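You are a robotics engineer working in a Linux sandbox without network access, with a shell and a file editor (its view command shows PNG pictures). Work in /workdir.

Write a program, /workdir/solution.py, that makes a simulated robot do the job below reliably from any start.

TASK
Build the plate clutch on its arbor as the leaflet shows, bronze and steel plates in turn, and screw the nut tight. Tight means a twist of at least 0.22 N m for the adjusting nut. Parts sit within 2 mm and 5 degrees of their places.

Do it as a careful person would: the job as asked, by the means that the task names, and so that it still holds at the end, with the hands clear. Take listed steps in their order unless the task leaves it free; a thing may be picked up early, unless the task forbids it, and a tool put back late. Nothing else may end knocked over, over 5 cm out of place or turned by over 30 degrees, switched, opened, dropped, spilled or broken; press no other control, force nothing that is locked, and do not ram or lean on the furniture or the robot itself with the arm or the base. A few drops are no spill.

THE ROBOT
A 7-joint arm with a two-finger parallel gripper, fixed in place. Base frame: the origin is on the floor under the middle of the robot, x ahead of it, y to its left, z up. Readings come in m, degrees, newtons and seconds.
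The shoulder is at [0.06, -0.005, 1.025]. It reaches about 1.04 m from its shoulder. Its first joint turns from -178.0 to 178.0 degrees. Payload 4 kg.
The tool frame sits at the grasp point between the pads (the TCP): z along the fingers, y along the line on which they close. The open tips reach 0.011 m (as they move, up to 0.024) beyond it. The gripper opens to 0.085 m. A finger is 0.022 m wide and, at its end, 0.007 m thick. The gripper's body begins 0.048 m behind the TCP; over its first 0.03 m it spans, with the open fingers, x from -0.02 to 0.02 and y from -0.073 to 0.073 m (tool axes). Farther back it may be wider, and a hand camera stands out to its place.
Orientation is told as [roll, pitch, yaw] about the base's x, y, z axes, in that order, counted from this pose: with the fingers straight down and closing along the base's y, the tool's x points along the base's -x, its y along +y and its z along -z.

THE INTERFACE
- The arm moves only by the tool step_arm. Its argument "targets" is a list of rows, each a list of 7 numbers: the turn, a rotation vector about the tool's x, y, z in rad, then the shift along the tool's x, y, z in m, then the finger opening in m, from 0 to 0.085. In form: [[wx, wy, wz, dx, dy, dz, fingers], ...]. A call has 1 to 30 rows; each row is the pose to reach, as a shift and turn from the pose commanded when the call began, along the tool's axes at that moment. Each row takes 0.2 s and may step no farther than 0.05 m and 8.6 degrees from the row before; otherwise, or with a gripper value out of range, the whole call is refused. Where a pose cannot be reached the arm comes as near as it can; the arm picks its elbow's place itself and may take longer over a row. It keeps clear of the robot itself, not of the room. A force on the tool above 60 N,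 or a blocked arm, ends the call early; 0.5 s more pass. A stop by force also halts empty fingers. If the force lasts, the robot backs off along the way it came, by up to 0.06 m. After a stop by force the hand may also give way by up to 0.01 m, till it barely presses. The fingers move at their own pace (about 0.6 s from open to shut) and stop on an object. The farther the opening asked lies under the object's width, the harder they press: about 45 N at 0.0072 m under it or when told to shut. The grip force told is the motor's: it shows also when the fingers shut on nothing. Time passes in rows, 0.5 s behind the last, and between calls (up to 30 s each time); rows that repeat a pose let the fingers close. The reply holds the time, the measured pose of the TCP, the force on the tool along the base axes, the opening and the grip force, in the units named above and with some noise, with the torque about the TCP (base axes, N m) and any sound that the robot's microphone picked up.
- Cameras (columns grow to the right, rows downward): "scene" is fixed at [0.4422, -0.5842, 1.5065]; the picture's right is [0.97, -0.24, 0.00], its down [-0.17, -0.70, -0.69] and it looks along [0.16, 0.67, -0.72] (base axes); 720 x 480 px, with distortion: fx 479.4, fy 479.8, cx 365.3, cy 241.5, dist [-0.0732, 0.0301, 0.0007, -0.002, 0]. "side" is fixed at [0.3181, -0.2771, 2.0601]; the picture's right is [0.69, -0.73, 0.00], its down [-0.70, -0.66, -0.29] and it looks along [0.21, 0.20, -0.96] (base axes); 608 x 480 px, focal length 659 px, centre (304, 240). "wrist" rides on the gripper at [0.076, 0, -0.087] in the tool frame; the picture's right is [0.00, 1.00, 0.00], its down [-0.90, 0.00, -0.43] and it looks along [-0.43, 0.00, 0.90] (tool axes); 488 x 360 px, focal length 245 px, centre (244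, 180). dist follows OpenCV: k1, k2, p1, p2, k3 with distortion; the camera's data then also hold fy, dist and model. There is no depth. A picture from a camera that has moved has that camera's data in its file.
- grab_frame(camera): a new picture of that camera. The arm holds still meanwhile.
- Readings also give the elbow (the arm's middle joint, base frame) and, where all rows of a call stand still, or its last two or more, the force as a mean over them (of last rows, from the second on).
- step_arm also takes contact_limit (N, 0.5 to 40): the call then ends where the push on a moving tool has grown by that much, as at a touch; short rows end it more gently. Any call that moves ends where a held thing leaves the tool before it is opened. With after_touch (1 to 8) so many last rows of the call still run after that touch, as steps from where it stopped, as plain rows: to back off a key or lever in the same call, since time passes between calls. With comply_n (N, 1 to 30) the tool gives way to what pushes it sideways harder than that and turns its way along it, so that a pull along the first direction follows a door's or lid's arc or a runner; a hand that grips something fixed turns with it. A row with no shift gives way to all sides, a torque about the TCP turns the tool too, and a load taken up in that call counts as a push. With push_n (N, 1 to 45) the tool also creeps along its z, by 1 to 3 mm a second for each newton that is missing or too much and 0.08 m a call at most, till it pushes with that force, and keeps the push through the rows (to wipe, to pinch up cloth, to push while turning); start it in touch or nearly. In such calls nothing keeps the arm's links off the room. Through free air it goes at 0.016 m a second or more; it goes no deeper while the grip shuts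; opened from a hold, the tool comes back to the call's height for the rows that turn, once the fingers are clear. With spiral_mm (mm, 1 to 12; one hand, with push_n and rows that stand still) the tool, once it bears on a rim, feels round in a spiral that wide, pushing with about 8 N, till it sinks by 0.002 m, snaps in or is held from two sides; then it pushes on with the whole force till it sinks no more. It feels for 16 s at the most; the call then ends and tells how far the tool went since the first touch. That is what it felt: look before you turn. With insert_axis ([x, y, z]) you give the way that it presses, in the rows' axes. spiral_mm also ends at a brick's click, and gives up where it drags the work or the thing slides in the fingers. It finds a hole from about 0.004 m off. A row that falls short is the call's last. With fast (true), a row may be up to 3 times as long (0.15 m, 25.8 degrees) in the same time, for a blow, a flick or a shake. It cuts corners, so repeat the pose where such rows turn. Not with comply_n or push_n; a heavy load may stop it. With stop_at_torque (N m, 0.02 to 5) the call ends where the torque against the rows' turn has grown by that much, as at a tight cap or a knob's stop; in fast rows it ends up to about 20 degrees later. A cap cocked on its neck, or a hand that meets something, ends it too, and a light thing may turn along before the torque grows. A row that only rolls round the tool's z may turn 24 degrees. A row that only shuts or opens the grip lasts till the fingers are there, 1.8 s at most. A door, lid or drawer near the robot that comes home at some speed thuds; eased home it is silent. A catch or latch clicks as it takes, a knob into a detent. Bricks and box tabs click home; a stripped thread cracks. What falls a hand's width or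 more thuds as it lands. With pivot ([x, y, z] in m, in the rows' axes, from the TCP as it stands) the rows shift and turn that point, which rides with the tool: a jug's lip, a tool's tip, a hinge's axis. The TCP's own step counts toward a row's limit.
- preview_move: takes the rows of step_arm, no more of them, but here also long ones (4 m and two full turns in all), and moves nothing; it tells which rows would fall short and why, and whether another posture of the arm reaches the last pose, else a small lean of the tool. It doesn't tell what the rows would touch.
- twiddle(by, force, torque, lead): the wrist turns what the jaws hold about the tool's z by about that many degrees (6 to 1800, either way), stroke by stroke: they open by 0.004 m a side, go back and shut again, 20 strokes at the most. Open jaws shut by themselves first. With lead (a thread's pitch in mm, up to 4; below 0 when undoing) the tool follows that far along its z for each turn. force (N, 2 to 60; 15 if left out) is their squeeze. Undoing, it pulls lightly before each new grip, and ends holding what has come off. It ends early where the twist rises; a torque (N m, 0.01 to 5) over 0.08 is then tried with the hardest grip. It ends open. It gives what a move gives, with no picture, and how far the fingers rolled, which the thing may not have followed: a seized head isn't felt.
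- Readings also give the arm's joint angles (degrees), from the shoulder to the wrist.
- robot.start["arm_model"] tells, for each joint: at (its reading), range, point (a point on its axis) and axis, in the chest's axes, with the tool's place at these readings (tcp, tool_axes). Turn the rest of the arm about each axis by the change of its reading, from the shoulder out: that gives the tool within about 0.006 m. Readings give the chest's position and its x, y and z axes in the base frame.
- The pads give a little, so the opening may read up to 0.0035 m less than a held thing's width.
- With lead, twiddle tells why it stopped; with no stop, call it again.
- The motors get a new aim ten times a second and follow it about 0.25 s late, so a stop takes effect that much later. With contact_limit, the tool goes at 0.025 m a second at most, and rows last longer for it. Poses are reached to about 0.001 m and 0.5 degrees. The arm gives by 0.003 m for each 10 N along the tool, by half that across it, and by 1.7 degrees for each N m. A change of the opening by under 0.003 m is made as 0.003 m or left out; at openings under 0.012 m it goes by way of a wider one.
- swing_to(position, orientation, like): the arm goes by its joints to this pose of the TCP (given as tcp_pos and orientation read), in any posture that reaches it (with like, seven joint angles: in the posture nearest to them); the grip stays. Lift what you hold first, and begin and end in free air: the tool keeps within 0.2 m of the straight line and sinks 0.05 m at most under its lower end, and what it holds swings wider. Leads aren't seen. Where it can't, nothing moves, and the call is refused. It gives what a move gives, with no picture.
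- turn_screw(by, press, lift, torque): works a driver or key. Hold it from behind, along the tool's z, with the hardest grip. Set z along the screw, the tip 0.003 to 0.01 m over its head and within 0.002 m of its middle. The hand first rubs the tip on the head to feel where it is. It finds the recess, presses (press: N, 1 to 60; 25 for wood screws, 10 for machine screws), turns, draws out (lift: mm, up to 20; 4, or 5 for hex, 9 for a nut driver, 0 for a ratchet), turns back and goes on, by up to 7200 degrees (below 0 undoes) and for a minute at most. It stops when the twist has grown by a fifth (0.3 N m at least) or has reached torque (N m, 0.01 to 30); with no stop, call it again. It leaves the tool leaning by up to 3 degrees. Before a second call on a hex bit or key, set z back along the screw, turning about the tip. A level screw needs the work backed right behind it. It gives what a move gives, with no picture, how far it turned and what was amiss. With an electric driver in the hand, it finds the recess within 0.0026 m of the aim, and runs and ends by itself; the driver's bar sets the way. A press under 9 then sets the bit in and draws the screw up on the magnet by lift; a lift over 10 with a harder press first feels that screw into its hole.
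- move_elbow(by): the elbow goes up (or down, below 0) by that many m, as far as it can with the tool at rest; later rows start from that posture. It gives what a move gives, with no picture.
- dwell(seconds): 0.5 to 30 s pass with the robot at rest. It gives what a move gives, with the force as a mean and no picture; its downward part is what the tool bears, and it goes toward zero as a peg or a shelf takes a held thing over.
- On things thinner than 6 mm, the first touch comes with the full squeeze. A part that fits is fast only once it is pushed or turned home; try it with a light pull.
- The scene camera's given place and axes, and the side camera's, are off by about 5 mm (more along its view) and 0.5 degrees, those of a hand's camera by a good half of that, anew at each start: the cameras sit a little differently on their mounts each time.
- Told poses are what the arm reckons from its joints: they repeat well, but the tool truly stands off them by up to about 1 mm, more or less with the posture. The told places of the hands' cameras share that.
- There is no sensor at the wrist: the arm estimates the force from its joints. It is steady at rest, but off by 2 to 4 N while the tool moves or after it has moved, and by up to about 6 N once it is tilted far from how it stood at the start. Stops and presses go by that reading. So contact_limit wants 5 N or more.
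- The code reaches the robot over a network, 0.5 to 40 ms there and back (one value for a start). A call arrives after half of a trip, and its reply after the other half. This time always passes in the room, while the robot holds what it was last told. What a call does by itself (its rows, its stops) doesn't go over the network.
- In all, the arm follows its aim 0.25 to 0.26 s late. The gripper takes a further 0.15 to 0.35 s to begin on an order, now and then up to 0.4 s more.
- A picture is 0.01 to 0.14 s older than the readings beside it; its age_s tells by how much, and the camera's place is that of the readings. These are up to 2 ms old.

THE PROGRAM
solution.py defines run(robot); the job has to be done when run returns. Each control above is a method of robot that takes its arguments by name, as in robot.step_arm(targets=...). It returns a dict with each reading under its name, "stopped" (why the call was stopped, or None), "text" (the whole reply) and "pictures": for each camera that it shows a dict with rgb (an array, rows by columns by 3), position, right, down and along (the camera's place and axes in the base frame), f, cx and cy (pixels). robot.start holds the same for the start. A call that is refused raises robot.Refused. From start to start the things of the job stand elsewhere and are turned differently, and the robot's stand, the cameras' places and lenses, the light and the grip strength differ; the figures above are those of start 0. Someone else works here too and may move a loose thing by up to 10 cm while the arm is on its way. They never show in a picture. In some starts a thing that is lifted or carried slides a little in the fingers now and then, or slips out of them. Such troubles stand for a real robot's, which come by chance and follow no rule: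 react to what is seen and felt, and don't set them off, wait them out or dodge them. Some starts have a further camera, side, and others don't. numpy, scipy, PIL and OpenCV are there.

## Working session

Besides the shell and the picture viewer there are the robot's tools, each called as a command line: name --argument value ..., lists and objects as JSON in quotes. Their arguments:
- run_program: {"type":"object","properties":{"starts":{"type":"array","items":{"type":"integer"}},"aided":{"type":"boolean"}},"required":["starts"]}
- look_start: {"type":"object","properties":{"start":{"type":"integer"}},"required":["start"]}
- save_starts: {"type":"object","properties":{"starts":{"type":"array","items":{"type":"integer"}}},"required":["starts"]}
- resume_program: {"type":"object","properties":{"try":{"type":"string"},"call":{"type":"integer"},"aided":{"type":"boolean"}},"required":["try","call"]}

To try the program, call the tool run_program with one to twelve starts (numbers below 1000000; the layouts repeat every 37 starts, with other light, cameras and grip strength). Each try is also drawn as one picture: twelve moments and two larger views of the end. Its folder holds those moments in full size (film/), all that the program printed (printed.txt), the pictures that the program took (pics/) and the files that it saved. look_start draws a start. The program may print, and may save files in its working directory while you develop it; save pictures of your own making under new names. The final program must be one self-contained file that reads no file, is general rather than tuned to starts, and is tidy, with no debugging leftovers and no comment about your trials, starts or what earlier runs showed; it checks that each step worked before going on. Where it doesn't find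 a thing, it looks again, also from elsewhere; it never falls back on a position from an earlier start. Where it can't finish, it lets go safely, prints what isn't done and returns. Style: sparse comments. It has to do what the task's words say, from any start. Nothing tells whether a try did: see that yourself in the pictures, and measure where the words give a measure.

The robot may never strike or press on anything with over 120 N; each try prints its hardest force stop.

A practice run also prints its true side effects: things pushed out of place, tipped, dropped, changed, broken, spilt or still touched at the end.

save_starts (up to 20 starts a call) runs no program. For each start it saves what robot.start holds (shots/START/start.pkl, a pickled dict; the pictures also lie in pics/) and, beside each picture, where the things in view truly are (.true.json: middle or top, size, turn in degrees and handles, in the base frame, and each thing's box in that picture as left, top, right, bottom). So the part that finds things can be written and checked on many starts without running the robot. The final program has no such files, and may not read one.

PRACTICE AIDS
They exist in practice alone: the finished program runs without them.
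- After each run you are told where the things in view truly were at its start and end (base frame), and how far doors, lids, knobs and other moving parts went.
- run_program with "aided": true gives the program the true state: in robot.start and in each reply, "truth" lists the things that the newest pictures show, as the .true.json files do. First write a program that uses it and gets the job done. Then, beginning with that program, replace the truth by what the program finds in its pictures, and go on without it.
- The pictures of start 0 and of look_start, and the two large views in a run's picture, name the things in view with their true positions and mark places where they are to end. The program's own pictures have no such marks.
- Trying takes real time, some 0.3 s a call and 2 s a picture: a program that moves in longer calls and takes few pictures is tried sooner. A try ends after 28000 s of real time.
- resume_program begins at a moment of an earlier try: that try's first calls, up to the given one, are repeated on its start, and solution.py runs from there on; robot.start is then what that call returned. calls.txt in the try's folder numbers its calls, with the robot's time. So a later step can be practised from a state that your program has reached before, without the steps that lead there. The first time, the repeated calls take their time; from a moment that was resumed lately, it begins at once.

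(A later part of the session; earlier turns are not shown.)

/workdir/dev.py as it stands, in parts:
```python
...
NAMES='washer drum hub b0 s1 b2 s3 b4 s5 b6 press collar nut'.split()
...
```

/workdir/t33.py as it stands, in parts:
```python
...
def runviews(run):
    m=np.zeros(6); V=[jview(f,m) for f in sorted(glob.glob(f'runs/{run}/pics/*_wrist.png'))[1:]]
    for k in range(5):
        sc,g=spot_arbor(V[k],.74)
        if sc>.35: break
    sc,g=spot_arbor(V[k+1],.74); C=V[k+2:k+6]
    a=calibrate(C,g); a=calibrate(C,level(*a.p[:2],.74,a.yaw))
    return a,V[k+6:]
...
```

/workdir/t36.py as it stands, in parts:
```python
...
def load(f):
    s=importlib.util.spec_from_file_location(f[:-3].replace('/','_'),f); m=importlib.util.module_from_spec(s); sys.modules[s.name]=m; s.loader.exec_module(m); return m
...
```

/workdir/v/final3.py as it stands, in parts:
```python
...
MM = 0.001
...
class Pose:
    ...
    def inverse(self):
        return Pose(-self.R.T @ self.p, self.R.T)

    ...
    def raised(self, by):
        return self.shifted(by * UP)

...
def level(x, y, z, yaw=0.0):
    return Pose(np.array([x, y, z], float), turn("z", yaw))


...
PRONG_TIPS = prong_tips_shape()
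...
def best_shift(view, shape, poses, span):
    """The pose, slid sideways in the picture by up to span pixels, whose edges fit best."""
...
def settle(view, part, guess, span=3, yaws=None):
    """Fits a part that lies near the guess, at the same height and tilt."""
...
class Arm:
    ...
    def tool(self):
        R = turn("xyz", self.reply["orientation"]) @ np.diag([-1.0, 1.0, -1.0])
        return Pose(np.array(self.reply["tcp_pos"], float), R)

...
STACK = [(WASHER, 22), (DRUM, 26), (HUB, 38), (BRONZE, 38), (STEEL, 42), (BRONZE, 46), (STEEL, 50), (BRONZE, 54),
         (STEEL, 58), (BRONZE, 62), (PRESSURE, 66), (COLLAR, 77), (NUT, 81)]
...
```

```bash
cd /workdir && sed -n 1130,1490p solution.py
```

```text
                  (*self.arbor.p[:2], 29 * MM, self.table + STACK[self.done][1] * MM)]
        if self.has(DRUM):
            posts += [(*self.arbor(np.r_[prong, 0])[:2], 5 * MM, self.table + PRONG_TOP)
                      for prong in polygon(4, 26.4 * MM, 45)]
        return np.array(posts)

    def aloft(self, tool, hold=None):
        """That pose of the tool at the height where it clears all the parts."""
        lowest = lowest_tip(tool, 0.04) if hold is None else (tool @ hold.pose).p[2]
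        return tool.raised(self.table + CARRY_HEIGHT - lowest)

    def go(self, target, hold=None, **options):
        stop = self.arm.reach(target, **options)
        if hold and not self.arm.holds(hold.kind):
            raise Mishap("it slipped out of the fingers")
        if stop:
            raise Mishap(stop)

    def travel(self, target, hold=None, **options):
        """Crosses the table no farther out than the arbor, which keeps the hand off the leaflet."""
        limit = apart(self.arbor.p, SHOULDER) + 0.08
        for end in (self.arm.goal, target):
            beyond = apart(end.p, SHOULDER) - limit
            if beyond > 0 and apart(self.arm.goal.p, target.p) > 0.1:
                self.go(end.shifted(beyond * unit((SHOULDER - end.p) * (1, 1, 0))), hold, **options)
        self.go(target, hold, **options)

    def withdraw(self):
        """Lets go of whatever is held and lifts the hand straight up."""
        arm = self.arm
        if arm.fingers == 0:
            arm.grip(arm.reply["opening"] + 9 * MM)
        above = self.aloft(arm.goal)
        if above.p[2] > arm.goal.p[2]:
            arm.move(above, step=0.02)

    def let_go(self):
        """Withdraws, after setting down straight below whatever is still in the fingers."""
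        arm = self.arm
        if arm.fingers == 0:
            arm.grip(0.0)
            if arm.reply["opening"] > 3 * MM:
                arm.feel_down(max(0.0, lowest_tip(arm.tool, arm.reply["opening"]) - self.table))
        self.withdraw()

    def pick(self, seen, shunned):
        """Looks at the part once more, then takes hold of it."""
        arm, part = self.arm, seen.kind
        self.parts = [other for other in self.parts
                      if not overlap(other, seen) or (other.score > 0.6 and other.kind is not part)]
        support = self.table + BOARD_TOP if self.on_peg(seen) else seen.pose.p[2]
        grasp, opening = plan_grasp(seen, support, self.terrain, self.posts(), shunned)
        if arm.contorted:
            self.go(HOME)
            arm.unfold()
        self.travel(self.aloft(grasp), fingers=WIDE_OPEN)
        view = arm.look()
        seen = settle(view, part, seen.pose, 12)
        if seen.score < 0.22:
            raise Mishap("it is no longer where it was seen")
        if part is NUT and view.support(NUT_BOSS, seen.pose)[0] > 0.18:
            seen = settle(view, UPTURNED_NUT, seen.pose)
        grasp, opening = plan_grasp(seen, support, self.terrain, self.posts(), shunned)
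        self.go(self.aloft(grasp), fingers=opening)
        for leg in (grasp.raised(part.height + 8 * MM), grasp):
            if arm.move(leg, step=5 * MM, contact_limit=9) and arm.tool.p[2] > grasp.p[2] + 1.5 * MM:
                shunned.append(heading_of(grasp.R))
                raise Mishap("the fingers met something on the way down")
            arm.align(leg)
        return self.clasp(seen)

    def clasp(self, seen):
        """Shuts the fingers on the part. Returns it as it should sit in the tool's frame."""
        arm, part = self.arm, seen.kind
        arm.grip(0.0)
        if not arm.holds(part):
            raise Mishap("the fingers missed it")
        hold = Sighting(part, arm.tool.inverse() @ seen.pose, seen.score)
        hold.pose.p[1] -= hold.pose((0, 0, part.grip_height))[1]
        return hold

    def lift(self, hold):
        self.go(self.arm.goal.raised(0.02), hold, step=4 * MM, contact_limit=25)
        self.go(self.aloft(self.arm.goal, hold), hold, step=0.02)

    def set_down(self, hold):
        place = plan_rest(hold, self.terrain, self.posts(), self.arbor.p)
        self.travel(self.aloft(place @ hold.pose.inverse(), hold), hold)
        self.arm.feel_down(CARRY_HEIGHT + 6 * MM)
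        if not self.arm.holds(hold.kind):
            raise Mishap("it slipped out of the fingers")
        return Sighting(hold.kind, place, hold.score)

    def set_aside(self, hold):
        """Puts the part on a free spot of the table, to be taken with a better grip."""
        seen = self.set_down(hold)
        self.withdraw()
        return seen

    def set_right(self, hold):
        """Stands a fallen part up. A nut on its rim stays between the fingers, so that it cannot roll off."""
        if hold.pose.tilt < RIGHTING_LEAN - 4 or wrong_way(hold.kind, heading_of(hold.pose.R.T)):
            return self.set_aside(hold)
        if hold.kind is UPTURNED_NUT:
            seen = self.set_down(righted(hold))
            self.arm.grip(NUT.width + 5 * MM)
            self.go(grasp_pose(seen, self.table, seen.pose.yaw, RIGHTING_LEAN))
            hold = self.clasp(seen)
            self.lift(hold)
        return self.set_aside(righted(hold))

    def check_grip(self, hold):
        seen = fit_in_hand(self.arm.look(), hold.kind, self.arm.tool, hold.pose)
        return seen if seen.score > FAINT else hold

    # ------------------------------------------------------------ assembling

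    def seating(self, hold, height, twist=0.0):
        """The tool's pose that has the held part on the arbor's axis and keyed to it, fingers between the prongs."""
        part = hold.kind
        yaws = self.arbor.yaw + twist + np.arange(0, 360, part.period) if part.period else [-heading_of(hold.pose.R.T)]
        tools = [level(*self.arbor.raised(height).p, yaw) @ hold.pose.inverse() for yaw in yaws]
        return min(tools, key=lambda tool: abs(heading_of(tool.R)) / 10 + self.off_gap(part, tool) + 20 * stretch(tool))

    def off_gap(self, part, tool):
        return abs(wrap(heading_of(tool.R) - self.arbor.yaw, 90)) if part in INSIDE_PRONGS else 0.0

    def awkward(self, hold, seat):
        """Whether the part cannot be put on as it is held."""
        part, tool = hold.kind, self.seating(hold, CARRY_HEIGHT)
        if tool.tilt > part.most_lean + 2 or stretch(tool) > WRIST_REACH + 0.012:
            return True
        hand = hold.pose.inverse()
        heights = np.array([[part.grip_height], [max(part.grip_height, PRONG_TOP - seat)]])
        finger_line = hand.p + hand.R[:, 2] * (heights - hand.p[2]) / hand.R[2, 2]
        off_centre = abs(finger_line @ hand.R[:, 0] - heights[:, 0] * hand.R[2, 0]).max()
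        return off_centre + 0.45 * MM * self.off_gap(part, tool) > MOST_OFF_CENTRE.get(part, np.inf)

    def height_of(self, hold):
        return (self.arm.tool @ hold.pose).p[2] - self.table

    def approach(self, hold, height, twist=0.0):
        """Brings the part down the arbor's axis to that height. Returns why it stopped, or None."""
        self.go(self.seating(hold, CARRY_HEIGHT, twist), hold)
        return self.arm.sink(self.seating(hold, height, twist))

    def lower(self, hold, seat, twist):
        """Feels the part down the arbor. Returns whether it got past its closest fit."""
        arm, part = self.arm, hold.kind
        stuck = self.approach(hold, part.entry + 2 * MM, twist)
        overhang = max(0.0, (arm.tool @ hold.pose).p[2] - lowest_tip(arm.tool, part.width))
        engaged = max(seat + 2 * MM, part.entry - 6 * MM)
        for search in (False, True)[bool(stuck):]:
            if not arm.holds(part):
                raise Mishap("it slipped out of the fingers")
            if search and self.height_of(hold) > engaged:
                arm.feel_around()
            if self.height_of(hold) > seat + overhang + MM:
                arm.feel_down(self.height_of(hold) - seat - overhang / 2 + 2 * MM)
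        return self.height_of(hold) < max(engaged, seat + overhang + MM)

    def put_on(self, hold, seat):
        """Puts the held part on the arbor. Returns None then, or else the part as it was set aside."""
        if hold.kind is NUT and apart(self.arm.tool.p, self.arbor.p) < 4 * MM and self.screw_on():
            return self.withdraw()
        self.lift(hold)
        if hold.kind in RIGHTS_TO:
            return self.set_right(hold)
        for twist in (0, 0, 2.5, -2.5):
            if self.awkward(hold, seat):
                break
            self.travel(self.seating(hold, CARRY_HEIGHT), hold)
            hold = self.check_grip(hold)
            if self.awkward(hold, seat):
                break
            if self.start_nut(hold) if hold.kind is NUT else self.lower(hold, seat, twist):
                return self.withdraw()
            self.go(self.aloft(self.arm.goal, hold), hold, step=0.01)
        return self.set_aside(swung_flat(hold))

    def look_at_stack(self):
        self.arm.reach(Pose(self.arbor.raised(0.125).p, hand_axes(0)), WIDE_OPEN)
        return self.arm.look()

    def inspect(self, part, seat, felt):
        """The part as it sits on the arbor, or None. If it was felt going on, a fainter picture will do."""
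        place = self.arbor.raised(seat)
        seen = settle(self.look_at_stack(), part, place, 1, [0])
        if seen.score > (0.25 if felt else 0.45) and self.seated(seen, seat):
            return seen
        seen = self.examine(part, self.arbor.raised(max(seat, part.entry - 0.01)).p)
        return seen if seen and seen.pose.p[2] > place.p[2] - 2.5 * MM else None

    def seated(self, seen, seat):
        error = self.arbor.raised(seat).inverse() @ seen.pose
        return (np.linalg.norm(error.p[:2]) < 2 * MM and error.p[2] < 2 * MM and error.tilt < 5
                and (not seen.kind.period or abs(wrap(error.yaw, seen.kind.period)) < 5))

    def true_drum(self):
        """Turns the drum back by its prongs if something has knocked it round."""
        arm, place = self.arm, self.arbor.raised(dict(STACK)[DRUM] * MM)
        view = self.look_at_stack()
        drum = best_shift(view, PRONG_TIPS, [place @ level(0, 0, 0, yaw) for yaw in np.arange(-45, 45, 1.5)], 0)
        off = (place.inverse() @ drum).yaw
        if abs(off) < 2.5 or view.support(PRONG_TIPS, drum)[0] < 0.3:
            return
        grasp = Pose(self.arbor.raised(PRONG_TOP - 9 * MM + tip_reach(DRUM.width)).p,
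                     hand_axes(drum.yaw - 45 * np.sign(off)))
        arm.align(grasp.raised(0.03))
        if not arm.move(grasp, DRUM.width + 14 * MM, step=5 * MM, contact_limit=9):
            arm.grip(0.0)
            arm.move(grasp @ level(0, 0, 0, off))
        self.withdraw()

    def install(self, part, seat):
        """Brings a part of this kind to its seat, taking it anew as often as is needed."""
        seen, near, shunned, misses = self.choose(part), self.arbor.p, [], []
        for attempt in range(10):
            if attempt and self.has(DRUM) and (seen is None or apart(seen.pose.p, self.arbor.p) > 0.05):
                self.true_drum()
            seen = seen or self.search(part, near, misses)
            try:
                seen = self.put_on(self.pick(seen, shunned), seat)
                near, felt = self.arm.tool.p, True
            except (Mishap, self.robot.Refused) as mishap:
                print(f"{part.name}: {mishap}")
                misses.append(seen.pose.p)
                seen, near, felt = None, self.arm.tool.p, False
                self.let_go()
            if seen is None and apart(near, self.arbor.p) < 0.05:
                seen = self.inspect(part, seat, felt)
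                if seen and (felt if part is NUT else self.seated(seen, seat)):
                    return
        raise Trouble(f"the {part.name} could not be put on")

    # ------------------------------------------------------------ the nut

    def swivel(self, angle):
        """Turns the held nut about the stud while bearing lightly on it."""
        arm, axis = self.arm, Pose(self.arbor.p)
        angle = np.clip(arm.roll + angle, -MOST_ROLL, MOST_ROLL) - arm.roll
        angles = np.linspace(0, angle, int(abs(angle) / 8) + 2)[1:]
        arm.follow([axis @ level(0, 0, 0, a) @ axis.inverse() @ arm.goal for a in angles], push_n=5)
        arm.take(arm.reply)

    def start_nut(self, hold):
        """Sets the nut on the stud and screws it on. Returns whether its thread took."""
        met = self.approach(hold, STUD_TOP + 2 * MM) or self.arm.feel_down(0.014, 8)
        return met and self.arm.holds(NUT) and self.screw_on()

    def screw_on(self):
        """Starts the thread and runs the nut down, unless a light pull still lifts it off."""
        arm = self.arm
        self.swivel(45)
        self.swivel(-205)
        if not arm.move(arm.goal.raised(0.016), step=2 * MM, contact_limit=8) and arm.holds(NUT):
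            return False
        self.run_down(THREAD_START)
        return True

    def run_down(self, height):
        """Twiddles the nut, whose underside is at that height, till its twist rises or it has to be down."""
        arm, seat = self.arm, dict(STACK)[NUT] * MM
        arm.grip(NUT.width + 16 * MM)
        for _ in range(5):
            z = self.table + max(height, seat) + 4.5 * MM + tip_reach(NUT.width)
            arm.align(Pose(np.r_[self.arbor.p[:2], z], hand_axes(0)))
            turns = max(height - seat, 0.0) / (PITCH * MM) + 0.5
            reply = arm.take(self.robot.twiddle(by=min(1800, 360 * turns), force=15, torque=TURNING_TORQUE, lead=PITCH))
            arm.fingers = reply["opening"]
            self.torque_reached = "torque asked" in (reply["stopped"] or "")
            height -= reply["fingers rolled"] / 360 * PITCH * MM
            if reply["stopped"] or height < seat - 0.5 * MM:
                return

    def idle_twists(self):
        """What the wrist reads while it turns in free air."""
        arm, twists = self.arm, []
        arm.reach(Pose(self.arbor.raised(0.135).p, hand_axes(20 + 8 * STROKE_STEP)), PRESS_OPENING)
        for _ in range(8):
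            arm.move(arm.goal @ level(0, 0, 0, STROKE_STEP))
            twists.append(arm.reply["moment"][2])
        return twists

    def press_by(self, shift, angle=0.0):
        """Shifts the aim of the pressing hand and keeps its fingertips flat."""
        arm = self.arm
        lead = arm.goal.p + shift - arm.tool.p
        lead *= min(1.0, MOST_LEAD / np.linalg.norm(lead))
        upright = spin(0.7 * np.cross(arm.tool.R[:, 2], -UP))
        return arm.move(Pose(arm.tool.p + lead, upright @ arm.goal.R @ turn("z", angle)), step=4 * MM)

    def press_and_turn(self):
        """Presses the fingertips on the nut and turns, which gives more twist than a weak grip can.

        Returns the height of the nut and the twists that it bore.
        """
        arm = self.arm
        above = Pose(self.arbor.raised(0.135).p, hand_axes(20))
        arm.reach(above, PRESS_OPENING)
        rest = arm.force
        if not (arm.sink(above.raised(-0.012)) or arm.feel_down(0.01, 8)):
            return np.inf, []
        height = lowest_tip(arm.tool, PRESS_OPENING) - NUT.height - self.table
        for _ in range(5):
            excess = arm.force - rest - PRESS * UP
            if abs(excess).max() < 3 or self.press_by(0.5 * MM * excess):
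                break
        twists = []
        while len(twists) < 8 and arm.force[2] - rest[2] > PRESS / 2 and apart(arm.tool.p, above.p) < 3 * MM:
            shift = np.r_[(above.p - arm.tool.p)[:2], 0.4 * MM * (arm.force[2] - rest[2] - PRESS)]
            if self.press_by(shift, STROKE_STEP):
                break
            twists.append(arm.reply["moment"][2])
        for _ in range(3):
            if not arm.move(Pose(np.r_[arm.tool.p[:2], above.p[2]], arm.tool.R), step=8 * MM):
                break
        return height, twists[1:]

    def tighten(self, seat):
        idle, twists = [], []
        for _ in range(14):
            idle += self.idle_twists()
            height, stroke = self.press_and_turn()
            twists += stroke
            enough = 12 if self.torque_reached else 18
            twist = np.mean(twists[-enough:]) - np.mean(idle) if len(twists) >= enough else None
            if height > seat + 1.5 * MM or twist is not None and twist < SURE_TORQUE / 2:
                self.run_down(min(height, THREAD_START))
                self.withdraw()
                twists = []
            elif twist is not None and (twist > SURE_TORQUE or self.torque_reached and len(twists) > 24):
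                return
        raise Trouble("the nut could not be shown to be tight")

    def build(self):
        self.arm.unfold()
        self.find_arbor()
        self.survey()
        for part, seat in STACK[self.done:]:
            self.install(part, seat * MM)
            if part is NUT:
                self.tighten(seat * MM)
            self.done += 1

    def clear_off(self):
        self.let_go()
        self.arm.move(self.arm.goal.raised(0.05), WIDE_OPEN)


def run(robot):
    job = Job(robot)
    try:
        job.build()
        print("The clutch is built and its nut is tight.")
    except (Trouble, robot.Refused) as trouble:
        print(f"Stopped: {trouble}. Not done: {', '.join(part.name for part, _ in STACK[job.done:])}.")
    finally:
        job.clear_off()
```

```bash
cd /workdir && ls runs/073_start1046 && cat runs/073_start1046/printed.txt && sed -n 1,5p runs/073_start1046/calls.txt | cut -c1-300 && cat t33.py
```

```text
calls.txt
film
film.png
pics
printed.txt
solution.py
pressure plate: it slipped out of the fingers
pressure plate: it slipped out of the fingers
pressure plate: it slipped out of the fingers
The clutch is built and its nut is tight.
1 7.5 s swing_to
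2 8.2 s step_arm
3 9.1 s step_arm
4 9.1 s grab_frame
5 10.8 s step_arm
exec(open('dev.py').read())
import json
from PIL import Image
def jview(f,mount,opening=.085):
    p=json.load(open(f[:-4]+'.json')); p['rgb']=np.array(Image.open(f).convert('RGB'))
    cam=Pose(np.array(p['position']),Rotation.from_matrix(np.array([p['right'],p['down'],p['along']]).T).as_matrix())
    on=Pose(CAMERA_ON_HAND,Rotation.from_matrix(np.array([[0,1,0],[-.90,0,-.43],[-.43,0,.90]]).T).as_matrix())
    tool=cam@on.inverse()
    v=View(p,mount,[tool(s) for s in hand_solids(opening)]); v.tool=tool; return v
def runviews(run):
    m=np.zeros(6); V=[jview(f,m) for f in sorted(glob.glob(f'runs/{run}/pics/*_wrist.png'))[1:]]
    for k in range(5):
        sc,g=spot_arbor(V[k],.74)
        if sc>.35: break
    sc,g=spot_arbor(V[k+1],.74); C=V[k+2:k+6]
    a=calibrate(C,g); a=calibrate(C,level(*a.p[:2],.74,a.yaw))
    return a,V[k+6:]
if __name__=='__main__':
    a,V=runviews('071_start1015'); print(a.p,V[0].mount*1000)
    w=np.array([.488,.33,.759]); ims=[]
    for i,v in enumerate(V):
        if v.support(WASHER.shape,level(*w))[1]<.8: continue
        s=settle(v,WASHER,level(*w),4)
        face=np.c_[polygon(24,(WASHER.width+WASHER.bore)/4),np.full(24,WASHER.face)]; uv=v.project(s.pose(face))
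        rgb=lookup(v.rgb,uv).mean(0)
        print(i,'score %.2f'%s.score,'support %.2f %.2f'%v.support(WASHER.shape,s.pose),'brass %.2f'%lookup(v.colours['brass'],uv).mean(),rgb, 'green share %.2f'%v.colours['green'].mean(), (s.pose.p-w)*1000)
        ims.append(label(overlay(v,[(WASHER.shape,s.pose)],3,45),str(i)))
    sheet(ims,5,'pics/w.png')
    for k in (0,6,12,18):
        views=V[k:k+6]; T=Terrain(views,a.p); f=[s for v in views for s in sweep(v,[(WASHER,.759)],a.p,.47,None)]
        print(k,[(round(s.score,2),s.pose.p.round(3).tolist()) for s in f if s.score>.2]); f=agree(views,f); print('  agree',[(round(s.score,2),s.pose.p.round(3).tolist(),T.surrounds(s)) for s in f])
```

```bash
cd /workdir && for r in 073_start1035 073_start1036 073_start1038 072_start1027 072_start1028; do echo $r; ls runs/$r/pics | tr '\n' ' ' | cut -c1-700; echo; done; sed -n 40,110p runs/073_start1036/calls.txt | tr '\n' ';' | cut -c1-3000; cat dev.py | head -60
```

```text
073_start1035
000_scene.json 000_scene.png 000_side.json 000_side.png 000_wrist.json 000_wrist.png 005_wrist.json 005_wrist.png 007_wrist.json 007_wrist.png 009_wrist.json 009_wrist.png 012_wrist.json 012_wrist.png 016_wrist.json 016_wrist.png 018_wrist.json 018_wrist.png 026_wrist.json 026_wrist.png 028_wrist.json 028_wrist.png 031_wrist.json 031_wrist.png 033_wrist.json 033_wrist.png 035_wrist.json 035_wrist.png 038_wrist.json 038_wrist.png 041_wrist.json 041_wrist.png 058_wrist.json 058_wrist.png 074_wrist.json 074_wrist.png 076_wrist.json 076_wrist.png 090_wrist.json 090_wrist.png 093_wrist.json 093_wrist.png 095_wrist.json 095_wrist.png 097_wrist.json 097_wrist.png 100_wrist.json 100_wrist.png 102_wr

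073_start1036
000_scene.json 000_scene.png 000_side.json 000_side.png 000_wrist.json 000_wrist.png 005_wrist.json 005_wrist.png 007_wrist.json 007_wrist.png 009_wrist.json 009_wrist.png 012_wrist.json 012_wrist.png 016_wrist.json 016_wrist.png 018_wrist.json 018_wrist.png 026_wrist.json 026_wrist.png 028_wrist.json 028_wrist.png 030_wrist.json 030_wrist.png 033_wrist.json 033_wrist.png 035_wrist.json 035_wrist.png 037_wrist.json 037_wrist.png 040_wrist.json 040_wrist.png 055_wrist.json 055_wrist.png 071_wrist.json 071_wrist.png 073_wrist.json 073_wrist.png 089_wrist.json 089_wrist.png 091_wrist.json 091_wrist.png 094_wrist.json 094_wrist.png 096_wrist.json 096_wrist.png 098_wrist.json 098_wrist.png 101_wr

073_start1038
000_scene.json 000_scene.png 000_side.json 000_side.png 000_wrist.json 000_wrist.png 005_wrist.json 005_wrist.png 007_wrist.json 007_wrist.png 009_wrist.json 009_wrist.png 012_wrist.json 012_wrist.png 016_wrist.json 016_wrist.png 018_wrist.json 018_wrist.png 026_wrist.json 026_wrist.png 028_wrist.json 028_wrist.png 031_wrist.json 031_wrist.png 033_wrist.json 033_wrist.png 035_wrist.json 035_wrist.png 038_wrist.json 038_wrist.png 040_wrist.json 040_wrist.png 058_wrist.json 058_wrist.png 074_wrist.json 074_wrist.png 077_wrist.json 077_wrist.png 094_wrist.json 094_wrist.png 096_wrist.json 096_wrist.png 098_wrist.json 098_wrist.png 100_wrist.json 100_wrist.png 103_wrist.json 103_wrist.png 105_wr

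072_start1027
000_scene.json 000_scene.png 000_side.json 000_side.png 000_wrist.json 000_wrist.png 005_wrist.json 005_wrist.png 007_wrist.json 007_wrist.png 009_wrist.json 009_wrist.png 012_wrist.json 012_wrist.png 016_wrist.json 016_wrist.png 018_wrist.json 018_wrist.png 026_wrist.json 026_wrist.png 028_wrist.json 028_wrist.png 030_wrist.json 030_wrist.png 033_wrist.json 033_wrist.png 035_wrist.json 035_wrist.png 037_wrist.json 037_wrist.png 040_wrist.json 040_wrist.png 056_wrist.json 056_wrist.png 072_wrist.json 072_wrist.png 074_wrist.json 074_wrist.png 090_wrist.json 090_wrist.png 093_wrist.json 093_wrist.png 095_wrist.json 095_wrist.png 097_wrist.json 097_wrist.png 100_wrist.json 100_wrist.png 102_wr

072_start1028
000_scene.json 000_scene.png 000_side.json 000_side.png 000_wrist.json 000_wrist.png 005_wrist.json 005_wrist.png 007_wrist.json 007_wrist.png 009_wrist.json 009_wrist.png 012_wrist.json 012_wrist.png 016_wrist.json 016_wrist.png 018_wrist.json 018_wrist.png 026_wrist.json 026_wrist.png 028_wrist.json 028_wrist.png 030_wrist.json 030_wrist.png 033_wrist.json 033_wrist.png 035_wrist.json 035_wrist.png 037_wrist.json 037_wrist.png 040_wrist.json 040_wrist.png 057_wrist.json 057_wrist.png 073_wrist.json 073_wrist.png 075_wrist.json 075_wrist.png 086_wrist.json 086_wrist.png 089_wrist.json 089_wrist.png 091_wrist.json 091_wrist.png 093_wrist.json 093_wrist.png 096_wrist.json 096_wrist.png 098_wr

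40 56.5 s step_arm;41 58.1 s step_arm;42 59.8 s step_arm;43 61.1 s step_arm;44 63.2 s step_arm;45 63.2 s grab_frame;46 64.0 s step_arm;47 65.3 s step_arm;48 66.6 s step_arm;49 68.0 s step_arm;50 69.1 s step_arm;51 70.0 s step_arm;52 70.7 s step_arm;53 71.5 s step_arm;54 72.2 s step_arm;55 73.8 s step_arm;56 75.3 s step_arm;57 76.8 s step_arm;58 78.0 s step_arm;59 78.0 s grab_frame;60 79.5 s step_arm;61 79.5 s grab_frame;62 80.9 s step_arm;63 83.4 s step_arm;64 84.1 s step_arm;65 84.8 s step_arm;66 85.5 s step_arm;67 88.2 s step_arm;68 88.9 s step_arm;69 90.4 s step_arm;70 91.1 s step_arm;71 92.7 s step_arm;72 94.4 s step_arm;73 95.9 s step_arm;74 95.9 s grab_frame;75 97.8 s step_arm;76 97.8 s grab_frame;77 99.6 s step_arm;78 99.6 s grab_frame;79 101.5 s step_arm;80 101.5 s grab_frame;81 103.5 s step_arm;82 103.5 s grab_frame;83 105.2 s step_arm;84 105.2 s grab_frame;85 125.7 s step_arm;86 125.7 s grab_frame;87 127.0 s step_arm;88 127.0 s grab_frame;89 134.8 s step_arm;90 134.8 s grab_frame;91 136.2 s step_arm;92 138.7 s step_arm;93 139.4 s step_arm;94 142.1 s step_arm;95 142.8 s step_arm;96 144.6 s step_arm;97 146.3 s step_arm;98 147.8 s step_arm;99 149.5 s step_arm;100 149.5 s grab_frame;101 150.4 s step_arm;102 151.7 s step_arm;103 153.0 s step_arm;104 154.3 s step_arm;105 155.4 s step_arm;106 156.3 s step_arm;107 157.0 s step_arm;108 157.8 s step_arm;109 158.6 s step_arm;110 159.9 s step_arm;
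import pickle,glob,sys,os
for f in sorted(glob.glob('/workdir/src/[a-y]_*.py')): exec(compile(open(f).read(),f,'exec'))
def ori(o): return Rotation.from_euler('xyz',o,degrees=True).as_matrix()@np.diag([-1.,1,-1])
def loadv(f,mount):
    d=pickle.load(open(f,'rb')); st=d['state']; tool=Pose(np.array(st['tcp_pos']),ori(st['orientation']))
    hand=[tool(s) for s in hand_solids(st['opening'])] if 'hand_solids' in globals() else []
    v=View(d['pictures']['wrist'],mount,hand); v.tool=tool; v.truth=d.get('truth'); v.state=st
    return v
def overlay(v,items,sc=4,half=70,centre=None,mask=False):
    c=np.round(v.project(items[0][1].p if centre is None else centre)).astype(int)
    M=np.float32([[-sc,0,sc*(c[0]+half)],[0,-sc,sc*(c[1]+half)]])
    rgb=v.rgb[...,::-1].copy()
    if mask: rgb[...,2]+=60*(1-v.clear)
    im=cv2.warpAffine(np.clip(rgb,0,255).astype(np.uint8),M,(2*half*sc,2*half*sc),flags=cv2.INTER_CUBIC)
    for sh,pose in items:
        _,uv,n=v.trace(sh,pose)
        for q in uv@M[:,:2].T+M[:,2]: cv2.circle(im,(int(round(q[0])),int(round(q[1]))),1,(255,0,255),-1)
    return im
def sheet(ims,cols,out):
    ims=list(ims)
    while len(ims)%cols: ims.append(ims[0]*0)
    cv2.imwrite(out,np.vstack([np.hstack(ims[i:i+cols]) for i in range(0,len(ims),cols)]))
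def label(im,t): cv2.putText(im,t,(3,14),0,0.5,(0,255,255),1); return im
def arbor_truth(s):
    import json
    for f in glob.glob(f'/workdir/shots/{s%37}/pics/*.true.json'):
        d=json.load(open(f)); d=d if isinstance(d,list) else d.get('things',list(d.values())[0])
        for t in d:
            if t['name']=='clutch washer': return np.round((np.array(t['centre'][:2])+[0.137,-0.27])/0.005)*0.005
np.set_printoptions(suppress=True,linewidth=200,precision=2)
KN={'washer':WASHER,'drum':DRUM,'hub':HUB,'b':BRONZE,'s':STEEL,'press':PRESSURE,'collar':COLLAR,'nut':NUT}
TN={'clutch washer':WASHER,'clutch drum':DRUM,'clutch hub':HUB,'bronze clutch plate':BRONZE,'steel clutch plate':STEEL,'pressure plate':PRESSURE,'thrust collar':COLLAR,'adjusting nut':NUT}
NAMES='washer drum hub b0 s1 b2 s3 b4 s5 b6 press collar nut'.split()
def kn(n): return KN.get(n) or KN[n[0]]
def tpose(t): return level(*t['centre'][:2],t['foot_top_z'][0],t['yaw']-90)
def calib(s):
    m=np.zeros(6); V=[loadv(f'/workdir/runs/010_start{s}/cal{i}.pkl',m) for i in range(4)]; P=level(*arbor_truth(s),0.74)
    ms=[.003]*3+[.008]*3
    P=refine(V,ARBOR,P,[.002,.002,.0001,0,0,.01],ms,(8,7,6,5,4,3,3,2,2,1.5,1.5,1.5))
    return m,P
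def cals(): return pickle.load(open('/workdir/cal.pkl','rb'))
def mkview(d,mount):
    st=d['state']; tool=Pose(np.array(st['tcp_pos']),ori(st['orientation']))
    v=View(d['pictures']['wrist'],mount,[tool(s) for s in hand_solids(st['opening'])]); v.tool=tool; v.truth=d.get('truth'); v.state=st
    return v
def raw(v): return np.ascontiguousarray(v.rgb[::-1,::-1,::-1]).astype(np.uint8)
def alltruth(pics):
    T={}
    for p in pics:
        for t in p['truth'] or []: T[(t['name'],round(t['centre'][0],2),round(t['centre'][1],2))]=t
    return list(T.values())
KINDS={k.name:k for k,_ in STACK}
def loadrun(r):
    d=pickle.load(open(f'/workdir/runs/{r}/log.pkl','rb')); return d
def truthof(v,part,near):
    T=[t for t in v.truth or [] if TN.get(t['name']) is part]
    return min(T,key=lambda t:np.linalg.norm(np.array(t['centre'])-near),default=None)
```

```bash
cd /workdir && cat > t40.py <<'E'
import cv2,glob,numpy as np,os
rows=[]
for r in ['073_start1035','073_start1036','073_start1038','072_start1027','072_start1028']:
    fs=sorted(glob.glob(f'runs/{r}/pics/*_wrist.png'))
    sel=[f for f in fs if 70<=int(os.path.basename(f)[:3])<=95][:4]
    ims=[]
    for f in sel:
        im=cv2.resize(cv2.imread(f)[::-1,::-1],(366,270)); cv2.putText(im,r[-4:]+' '+os.path.basename(f)[:3],(3,14),0,.5,(0,255,255),1); ims.append(im)
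    rows.append(np.hstack(ims))
cv2.imwrite('pics/drums.png',np.vstack(rows))
E
python3 t40.py
```

```text
Traceback (most recent call last):
  File "/workdir/t40.py", line 10, in <module>
    cv2.imwrite('pics/drums.png',np.vstack(rows))
                                 ~~~~~~~~~^^^^^^
ValueError: all the input array dimensions except for the concatenation axis must match exactly, but along dimension 1, the array at index 0 has size 1464 and the array at index 2 has size 1098
```

View /workdir/pics/drums.png

```text
The path /workdir/pics/drums.png does not exist. Please provide a valid path.
```

```bash
cd /workdir && sed -i 's/<=95\]/<=110]/' t40.py && python3 t40.py
```

```text
(no output)
```

View /workdir/pics/drums.png

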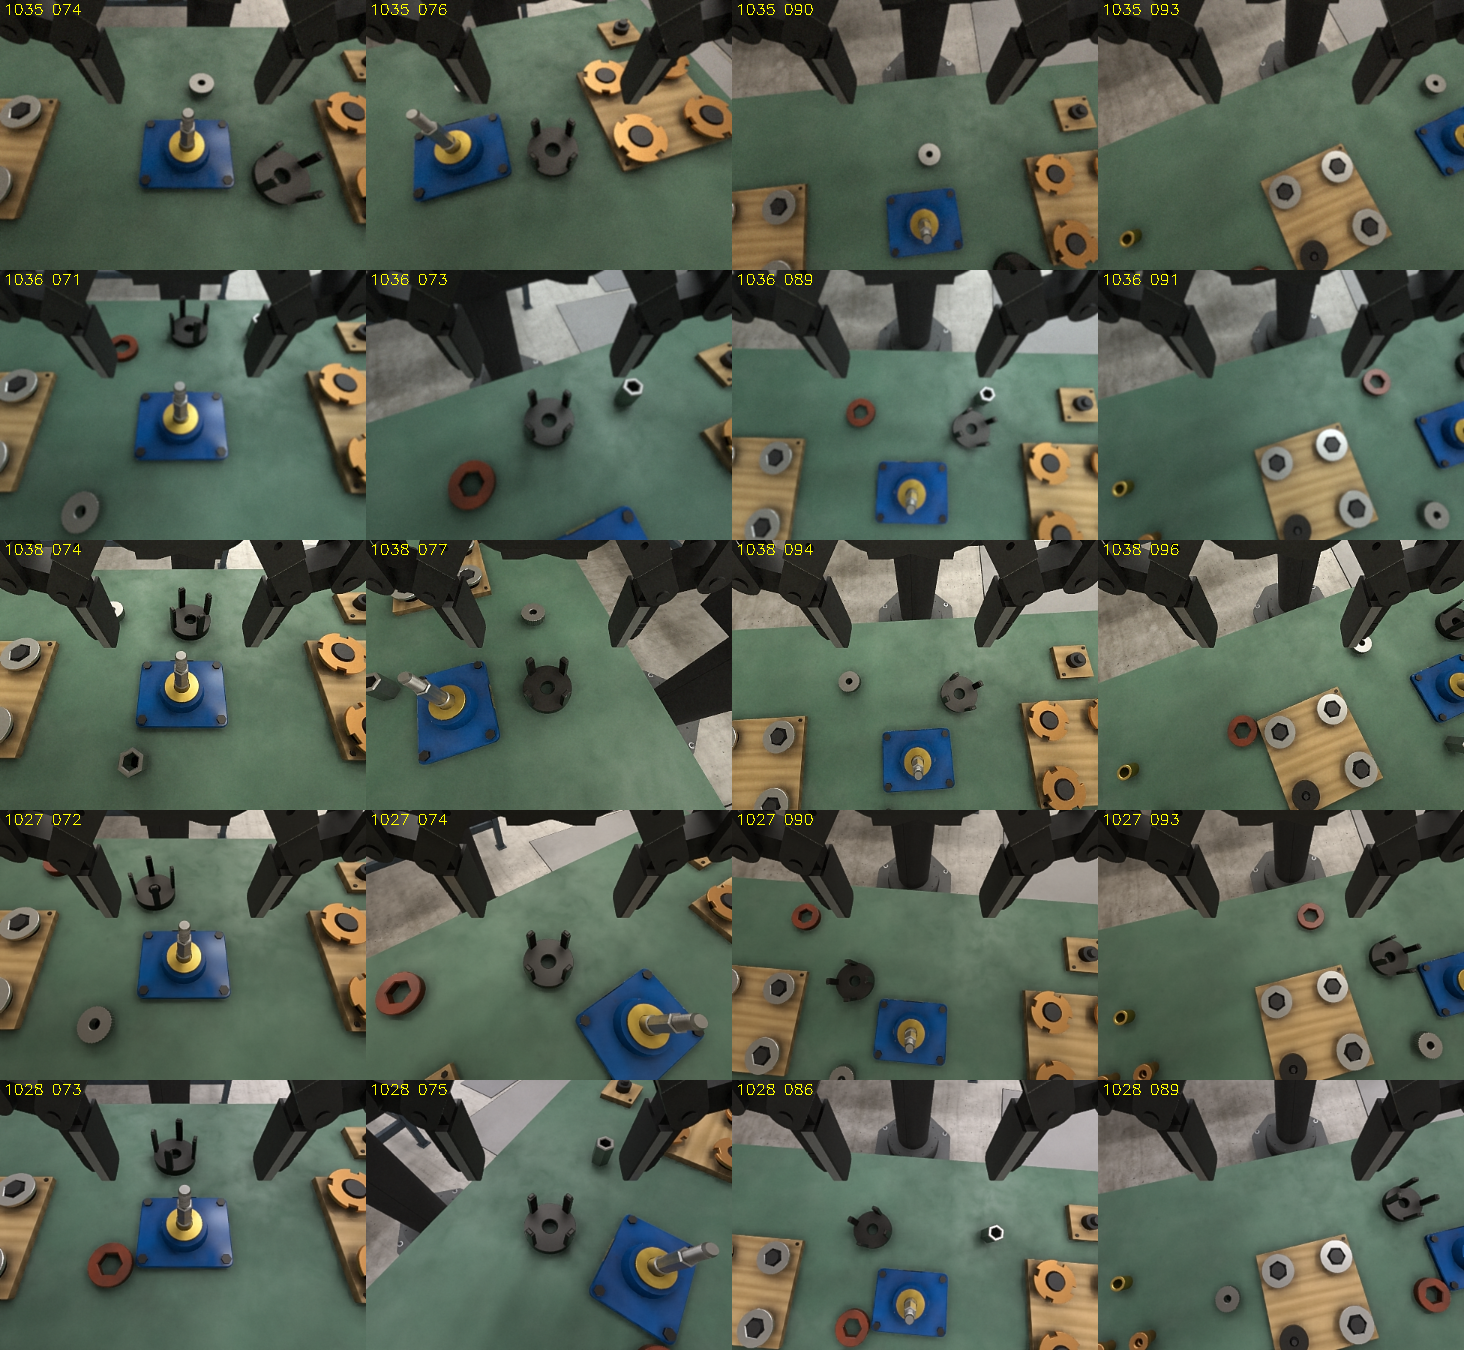

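```bash
cd /workdir && cat > t41.py <<'E'
exec(open('t33.py').read().split("if __name__")[0])
for run in ['073_start1035','073_start1041','073_start1045','072_start1015']:
    a,V=runviews(run)
    fs=sorted(glob.glob(f'runs/{run}/pics/*_wrist.png'))[-len(V):]
    print(run,a.p,a.yaw)
    k=0
    for f,v in zip(fs,V):
        if np.linalg.norm(v.tool.p-a.raised(.125).p)<.002 and v.tool.tilt<1.5:
            res=[]
            for i,(part,seat) in enumerate(STACK):
                s=settle(v,part,a.raised(seat*MM),1,[0])
                e=a.raised(seat*MM).inverse()@s.pose
                if s.score>.4 and part.period: res.append(f'{NAMES[i]} {s.score:.2f} {e.yaw:+.1f}')
            d=best_shift(v,PRONG_TIPS,[a.raised(.026)@level(0,0,0,y) for y in np.arange(-10,10,.25)],0)
            print('  ',os.path.basename(f)[:3],res,'prongs %+.1f'%(a.inverse()@d).yaw)
E
python3 t41.py
cat > t42.py <<'E'
import cv2,glob,numpy as np,os
r='073_start1046'
fs=sorted(glob.glob(f'runs/{r}/pics/*_wrist.png'))
print([os.path.basename(f)[:3] for f in fs])
E
python3 t42.py
```

```text
073_start1035 [ 0.62 -0.09  0.74] -0.39071615586560415
   074 [] prongs -3.7
   140 ['drum 0.55 -0.0'] prongs +0.0
   162 ['drum 0.56 -0.2'] prongs +0.0
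   204 ['drum 0.55 -0.0'] prongs +0.0
   234 ['drum 0.50 -0.0', 'hub 0.45 +0.5'] prongs +0.0
   264 ['b0 0.52 -0.2'] prongs -0.2
   294 ['hub 0.44 +1.3', 's1 0.53 +2.1'] prongs -5.3
   325 ['b2 0.62 -0.7'] prongs -0.5
   352 ['s3 0.58 -0.1'] prongs -0.5
   381 ['b4 0.65 -0.4'] prongs -0.5
   408 ['s5 0.75 -0.9'] prongs -0.2
   435 ['b6 0.79 -0.5'] prongs +0.2
   458 ['b6 0.80 -0.5'] prongs +0.2
   490 ['press 0.64 -0.1'] prongs -0.5
   561 [] prongs -0.5
073_start1041 [0.57 0.06 0.74] 0.11301750131093183
   072 [] prongs +1.2
   106 ['drum 0.67 -0.0'] prongs +0.0
   138 ['drum 0.58 -0.0', 'hub 0.56 +0.1'] prongs +0.0
   168 ['hub 0.46 +0.4', 'b0 0.56 -0.4'] prongs -0.3
   198 ['hub 0.55 +1.0', 's1 0.58 -0.7'] prongs -0.3
   228 ['hub 0.55 -0.3', 'b2 0.63 -0.4'] prongs -0.3
   258 ['hub 0.43 -0.4', 's3 0.60 -0.2'] prongs -0.3
   290 ['b4 0.71 -0.5'] prongs -0.3
   319 ['s5 0.72 -1.6'] prongs -0.8
   351 ['b6 0.85 -0.2'] prongs -0.8
   380 ['press 0.69 +0.1'] prongs -0.5
   410 [] prongs +0.0
   426 [] prongs -1.5
   452 [] prongs -0.5
073_start1045 [ 0.67 -0.04  0.74] -0.3403752267373393
   072 [] prongs +2.0
   108 ['drum 0.64 -0.2'] prongs +0.0
   136 ['drum 0.58 -0.2', 'hub 0.55 -0.4'] prongs -0.3
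   167 ['b0 0.60 -0.4'] prongs -0.7
   198 ['hub 0.50 +1.6', 's1 0.56 +1.1'] prongs -0.7
   229 ['b2 0.60 -0.1'] prongs +0.0
   258 ['s3 0.61 -0.8'] prongs +0.2
   285 ['b4 0.64 -0.0'] prongs +0.2
   316 ['s5 0.77 +1.1'] prongs -0.3
   362 ['b6 0.84 +0.2'] prongs +0.5
   390 ['press 0.68 -0.4'] prongs -0.5
   417 [] prongs +0.2
   434 [] prongs -4.5
   459 [] prongs +0.0
072_start1015 [0.62 0.06 0.74] -0.5024958858411139
   074 [] prongs -0.5
   108 ['drum 0.57 -0.1'] prongs -0.3
   139 ['drum 0.54 -0.1', 'hub 0.45 +2.0'] prongs -0.3
   169 ['b0 0.57 -0.0'] prongs -0.8
   200 ['hub 0.49 +1.3', 's1 0.53 +0.4'] prongs -0.5
   230 ['b2 0.60 -0.1'] prongs -0.5
   251 ['b2 0.60 -0.0'] prongs -0.3
   288 ['b2 0.60 -0.0'] prongs -1.0
   317 ['s3 0.58 -0.0'] prongs -0.5
   349 ['b4 0.67 -0.3'] prongs -0.8
   372 ['b4 0.67 -0.5'] prongs -0.5
   398 ['s5 0.69 +0.2'] prongs -0.3
   427 ['b6 0.77 +3.7'] prongs +2.7
   459 ['press 0.69 -0.7'] prongs +3.0
   487 [] prongs +3.0
   504 [] prongs +3.0
   530 [] prongs -2.2
['000', '005', '007', '009', '012', '016', '018', '026', '028', '030', '033', '035', '038', '040', '057', '074', '076', '093', '109', '113', '131', '144', '147', '161', '175', '177', '190', '204', '206', '221', '234', '237', '251', '264', '266', '281', '294', '297', '313', '326', '328', '343', '356', '358', '374', '376', '378', '380', '382', '384', '386', '389', '391', '393', '408', '410', '412', '414', '416', '418', '420', '423', '425', '427', '444', '446', '448', '450', '452', '454', '456', '458', '460', '463', '473', '485', '489', '502', '512', '516', '536', '538', '552', '578']
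```

```bash
cd /workdir && cat > t42.py <<'E'
import cv2,glob,numpy as np,os
r='073_start1046'
ims=[]
for n in '356 358 374 376 389 391 393 408 410 423 425 427 444 446 458 460 463 473 485 489'.split():
    im=cv2.resize(cv2.imread(f'runs/{r}/pics/{n}_wrist.png')[::-1,::-1],(366,270)); cv2.putText(im,n,(3,14),0,.5,(0,255,255),1); ims.append(im)
cv2.imwrite('pics/slips.png',np.vstack([np.hstack(ims[i:i+4]) for i in range(0,20,4)]))
E
python3 t42.py
cat > t43.py <<'E'
import glob,pickle,numpy as np
fs=sorted(glob.glob('runs/*/log.pkl'))
print(len(fs))
d=pickle.load(open(fs[-1],'rb')); print(type(d), d.keys() if isinstance(d,dict) else (len(d),type(d[0])))
E
python3 t43.py; cat lg.py | head -40
```

```text
119
<class 'dict'> dict_keys(['pics', 'calls', 'mount', 'arbor'])
import sys,re,glob
import numpy as np
sinks=[]
for d in sorted(glob.glob(f'/workdir/runs/{sys.argv[1]}_start*')):
    print('==',d.split('/')[-1]); cur=''; press=[]; tw=[]; grip=''
    for l in open(d+'/log.txt'):
        l=l.rstrip()
        if l.startswith('INSTALL'): cur=l[8:14]; continue
        if l.startswith('      by'): continue
        if 'TRUE_DRUM' in l and (not re.search(r'\[(-?[\d.]+)\] t',l) or abs((float(re.search(r'\[(-?[\d.]+)\] t',l)[1])+45)%90-45)<2.5) and ' h-0 ' in l.replace(' h0 ',' h-0 '): continue
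        if l.startswith('    down') or 'heard: thud' in l or 'EXAMINE' in l and 'None' in l: continue
        if l.startswith('  idle'): press.append(l.strip()); continue
        if l.startswith('    sink'):
            v=[float(x) for x in re.findall(r'-?\d+\.\d+',l)]; sinks.append(v)
            if 'False' in l and max(map(abs,v[:2]))<1.3 or cur=='adjust': continue
        if not l.startswith(' ') and ' grip ' in l:
            grip=l.split(' grip ')[1].split()[0]
            if float(l.split('score ')[1][:4])<.5: print(l[:110])
            continue
        if l.startswith('  press'): press.append('%s/%s/%s'%(l.split()[2],l.split()[4],l.split()[6])); continue
        if l.startswith('  twiddle'): tw.append(l.split()[1]+('' if 'None' in l else '!' if 'torque asked' in l else '?'+l[10:70])); continue
        if l.startswith('survey'):
            if l.count('(')!=13 or ' 12 ' not in l[:11]: print(l[:50],l.count('('))
            continue
        if 'changed by as much' in l or 'left the tool' in l and cur=='adjust' and tw: continue
        if l.startswith('  grip'):
            v=[float(x) for x in re.findall(r'-?\d+\.\d+',l)]
            if 'KEPT' not in l and v[0]>.45 and max(map(abs,v[1:4]))<3 and max(map(abs,v[4:6]))<4 and (len(v)<10 or max(map(abs,v[7:9]))<2.2 and abs(v[9])<2.6): continue
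        if l.startswith('  inspect') and 'None' not in l and float(l.split('(')[1][:4].rstrip(', '))>.43: continue
        if l.startswith('  lower True'):
            h,s=float(l.split()[3]),float(l.split()[5])
            if h<s+6: continue
        print(cur,re.sub(r'np.float64|stopped in |; the comm.*? t(?=\d)',' ',l.strip())[:150])
    print('grip',grip,'twiddle',*tw,'press',*press)

S=np.array(sinks); print('sink sd',S[abs(S[:,2])<1.5].std(0).round(2),'mean',S[abs(S[:,2])<1.5].mean(0).round(2))
```

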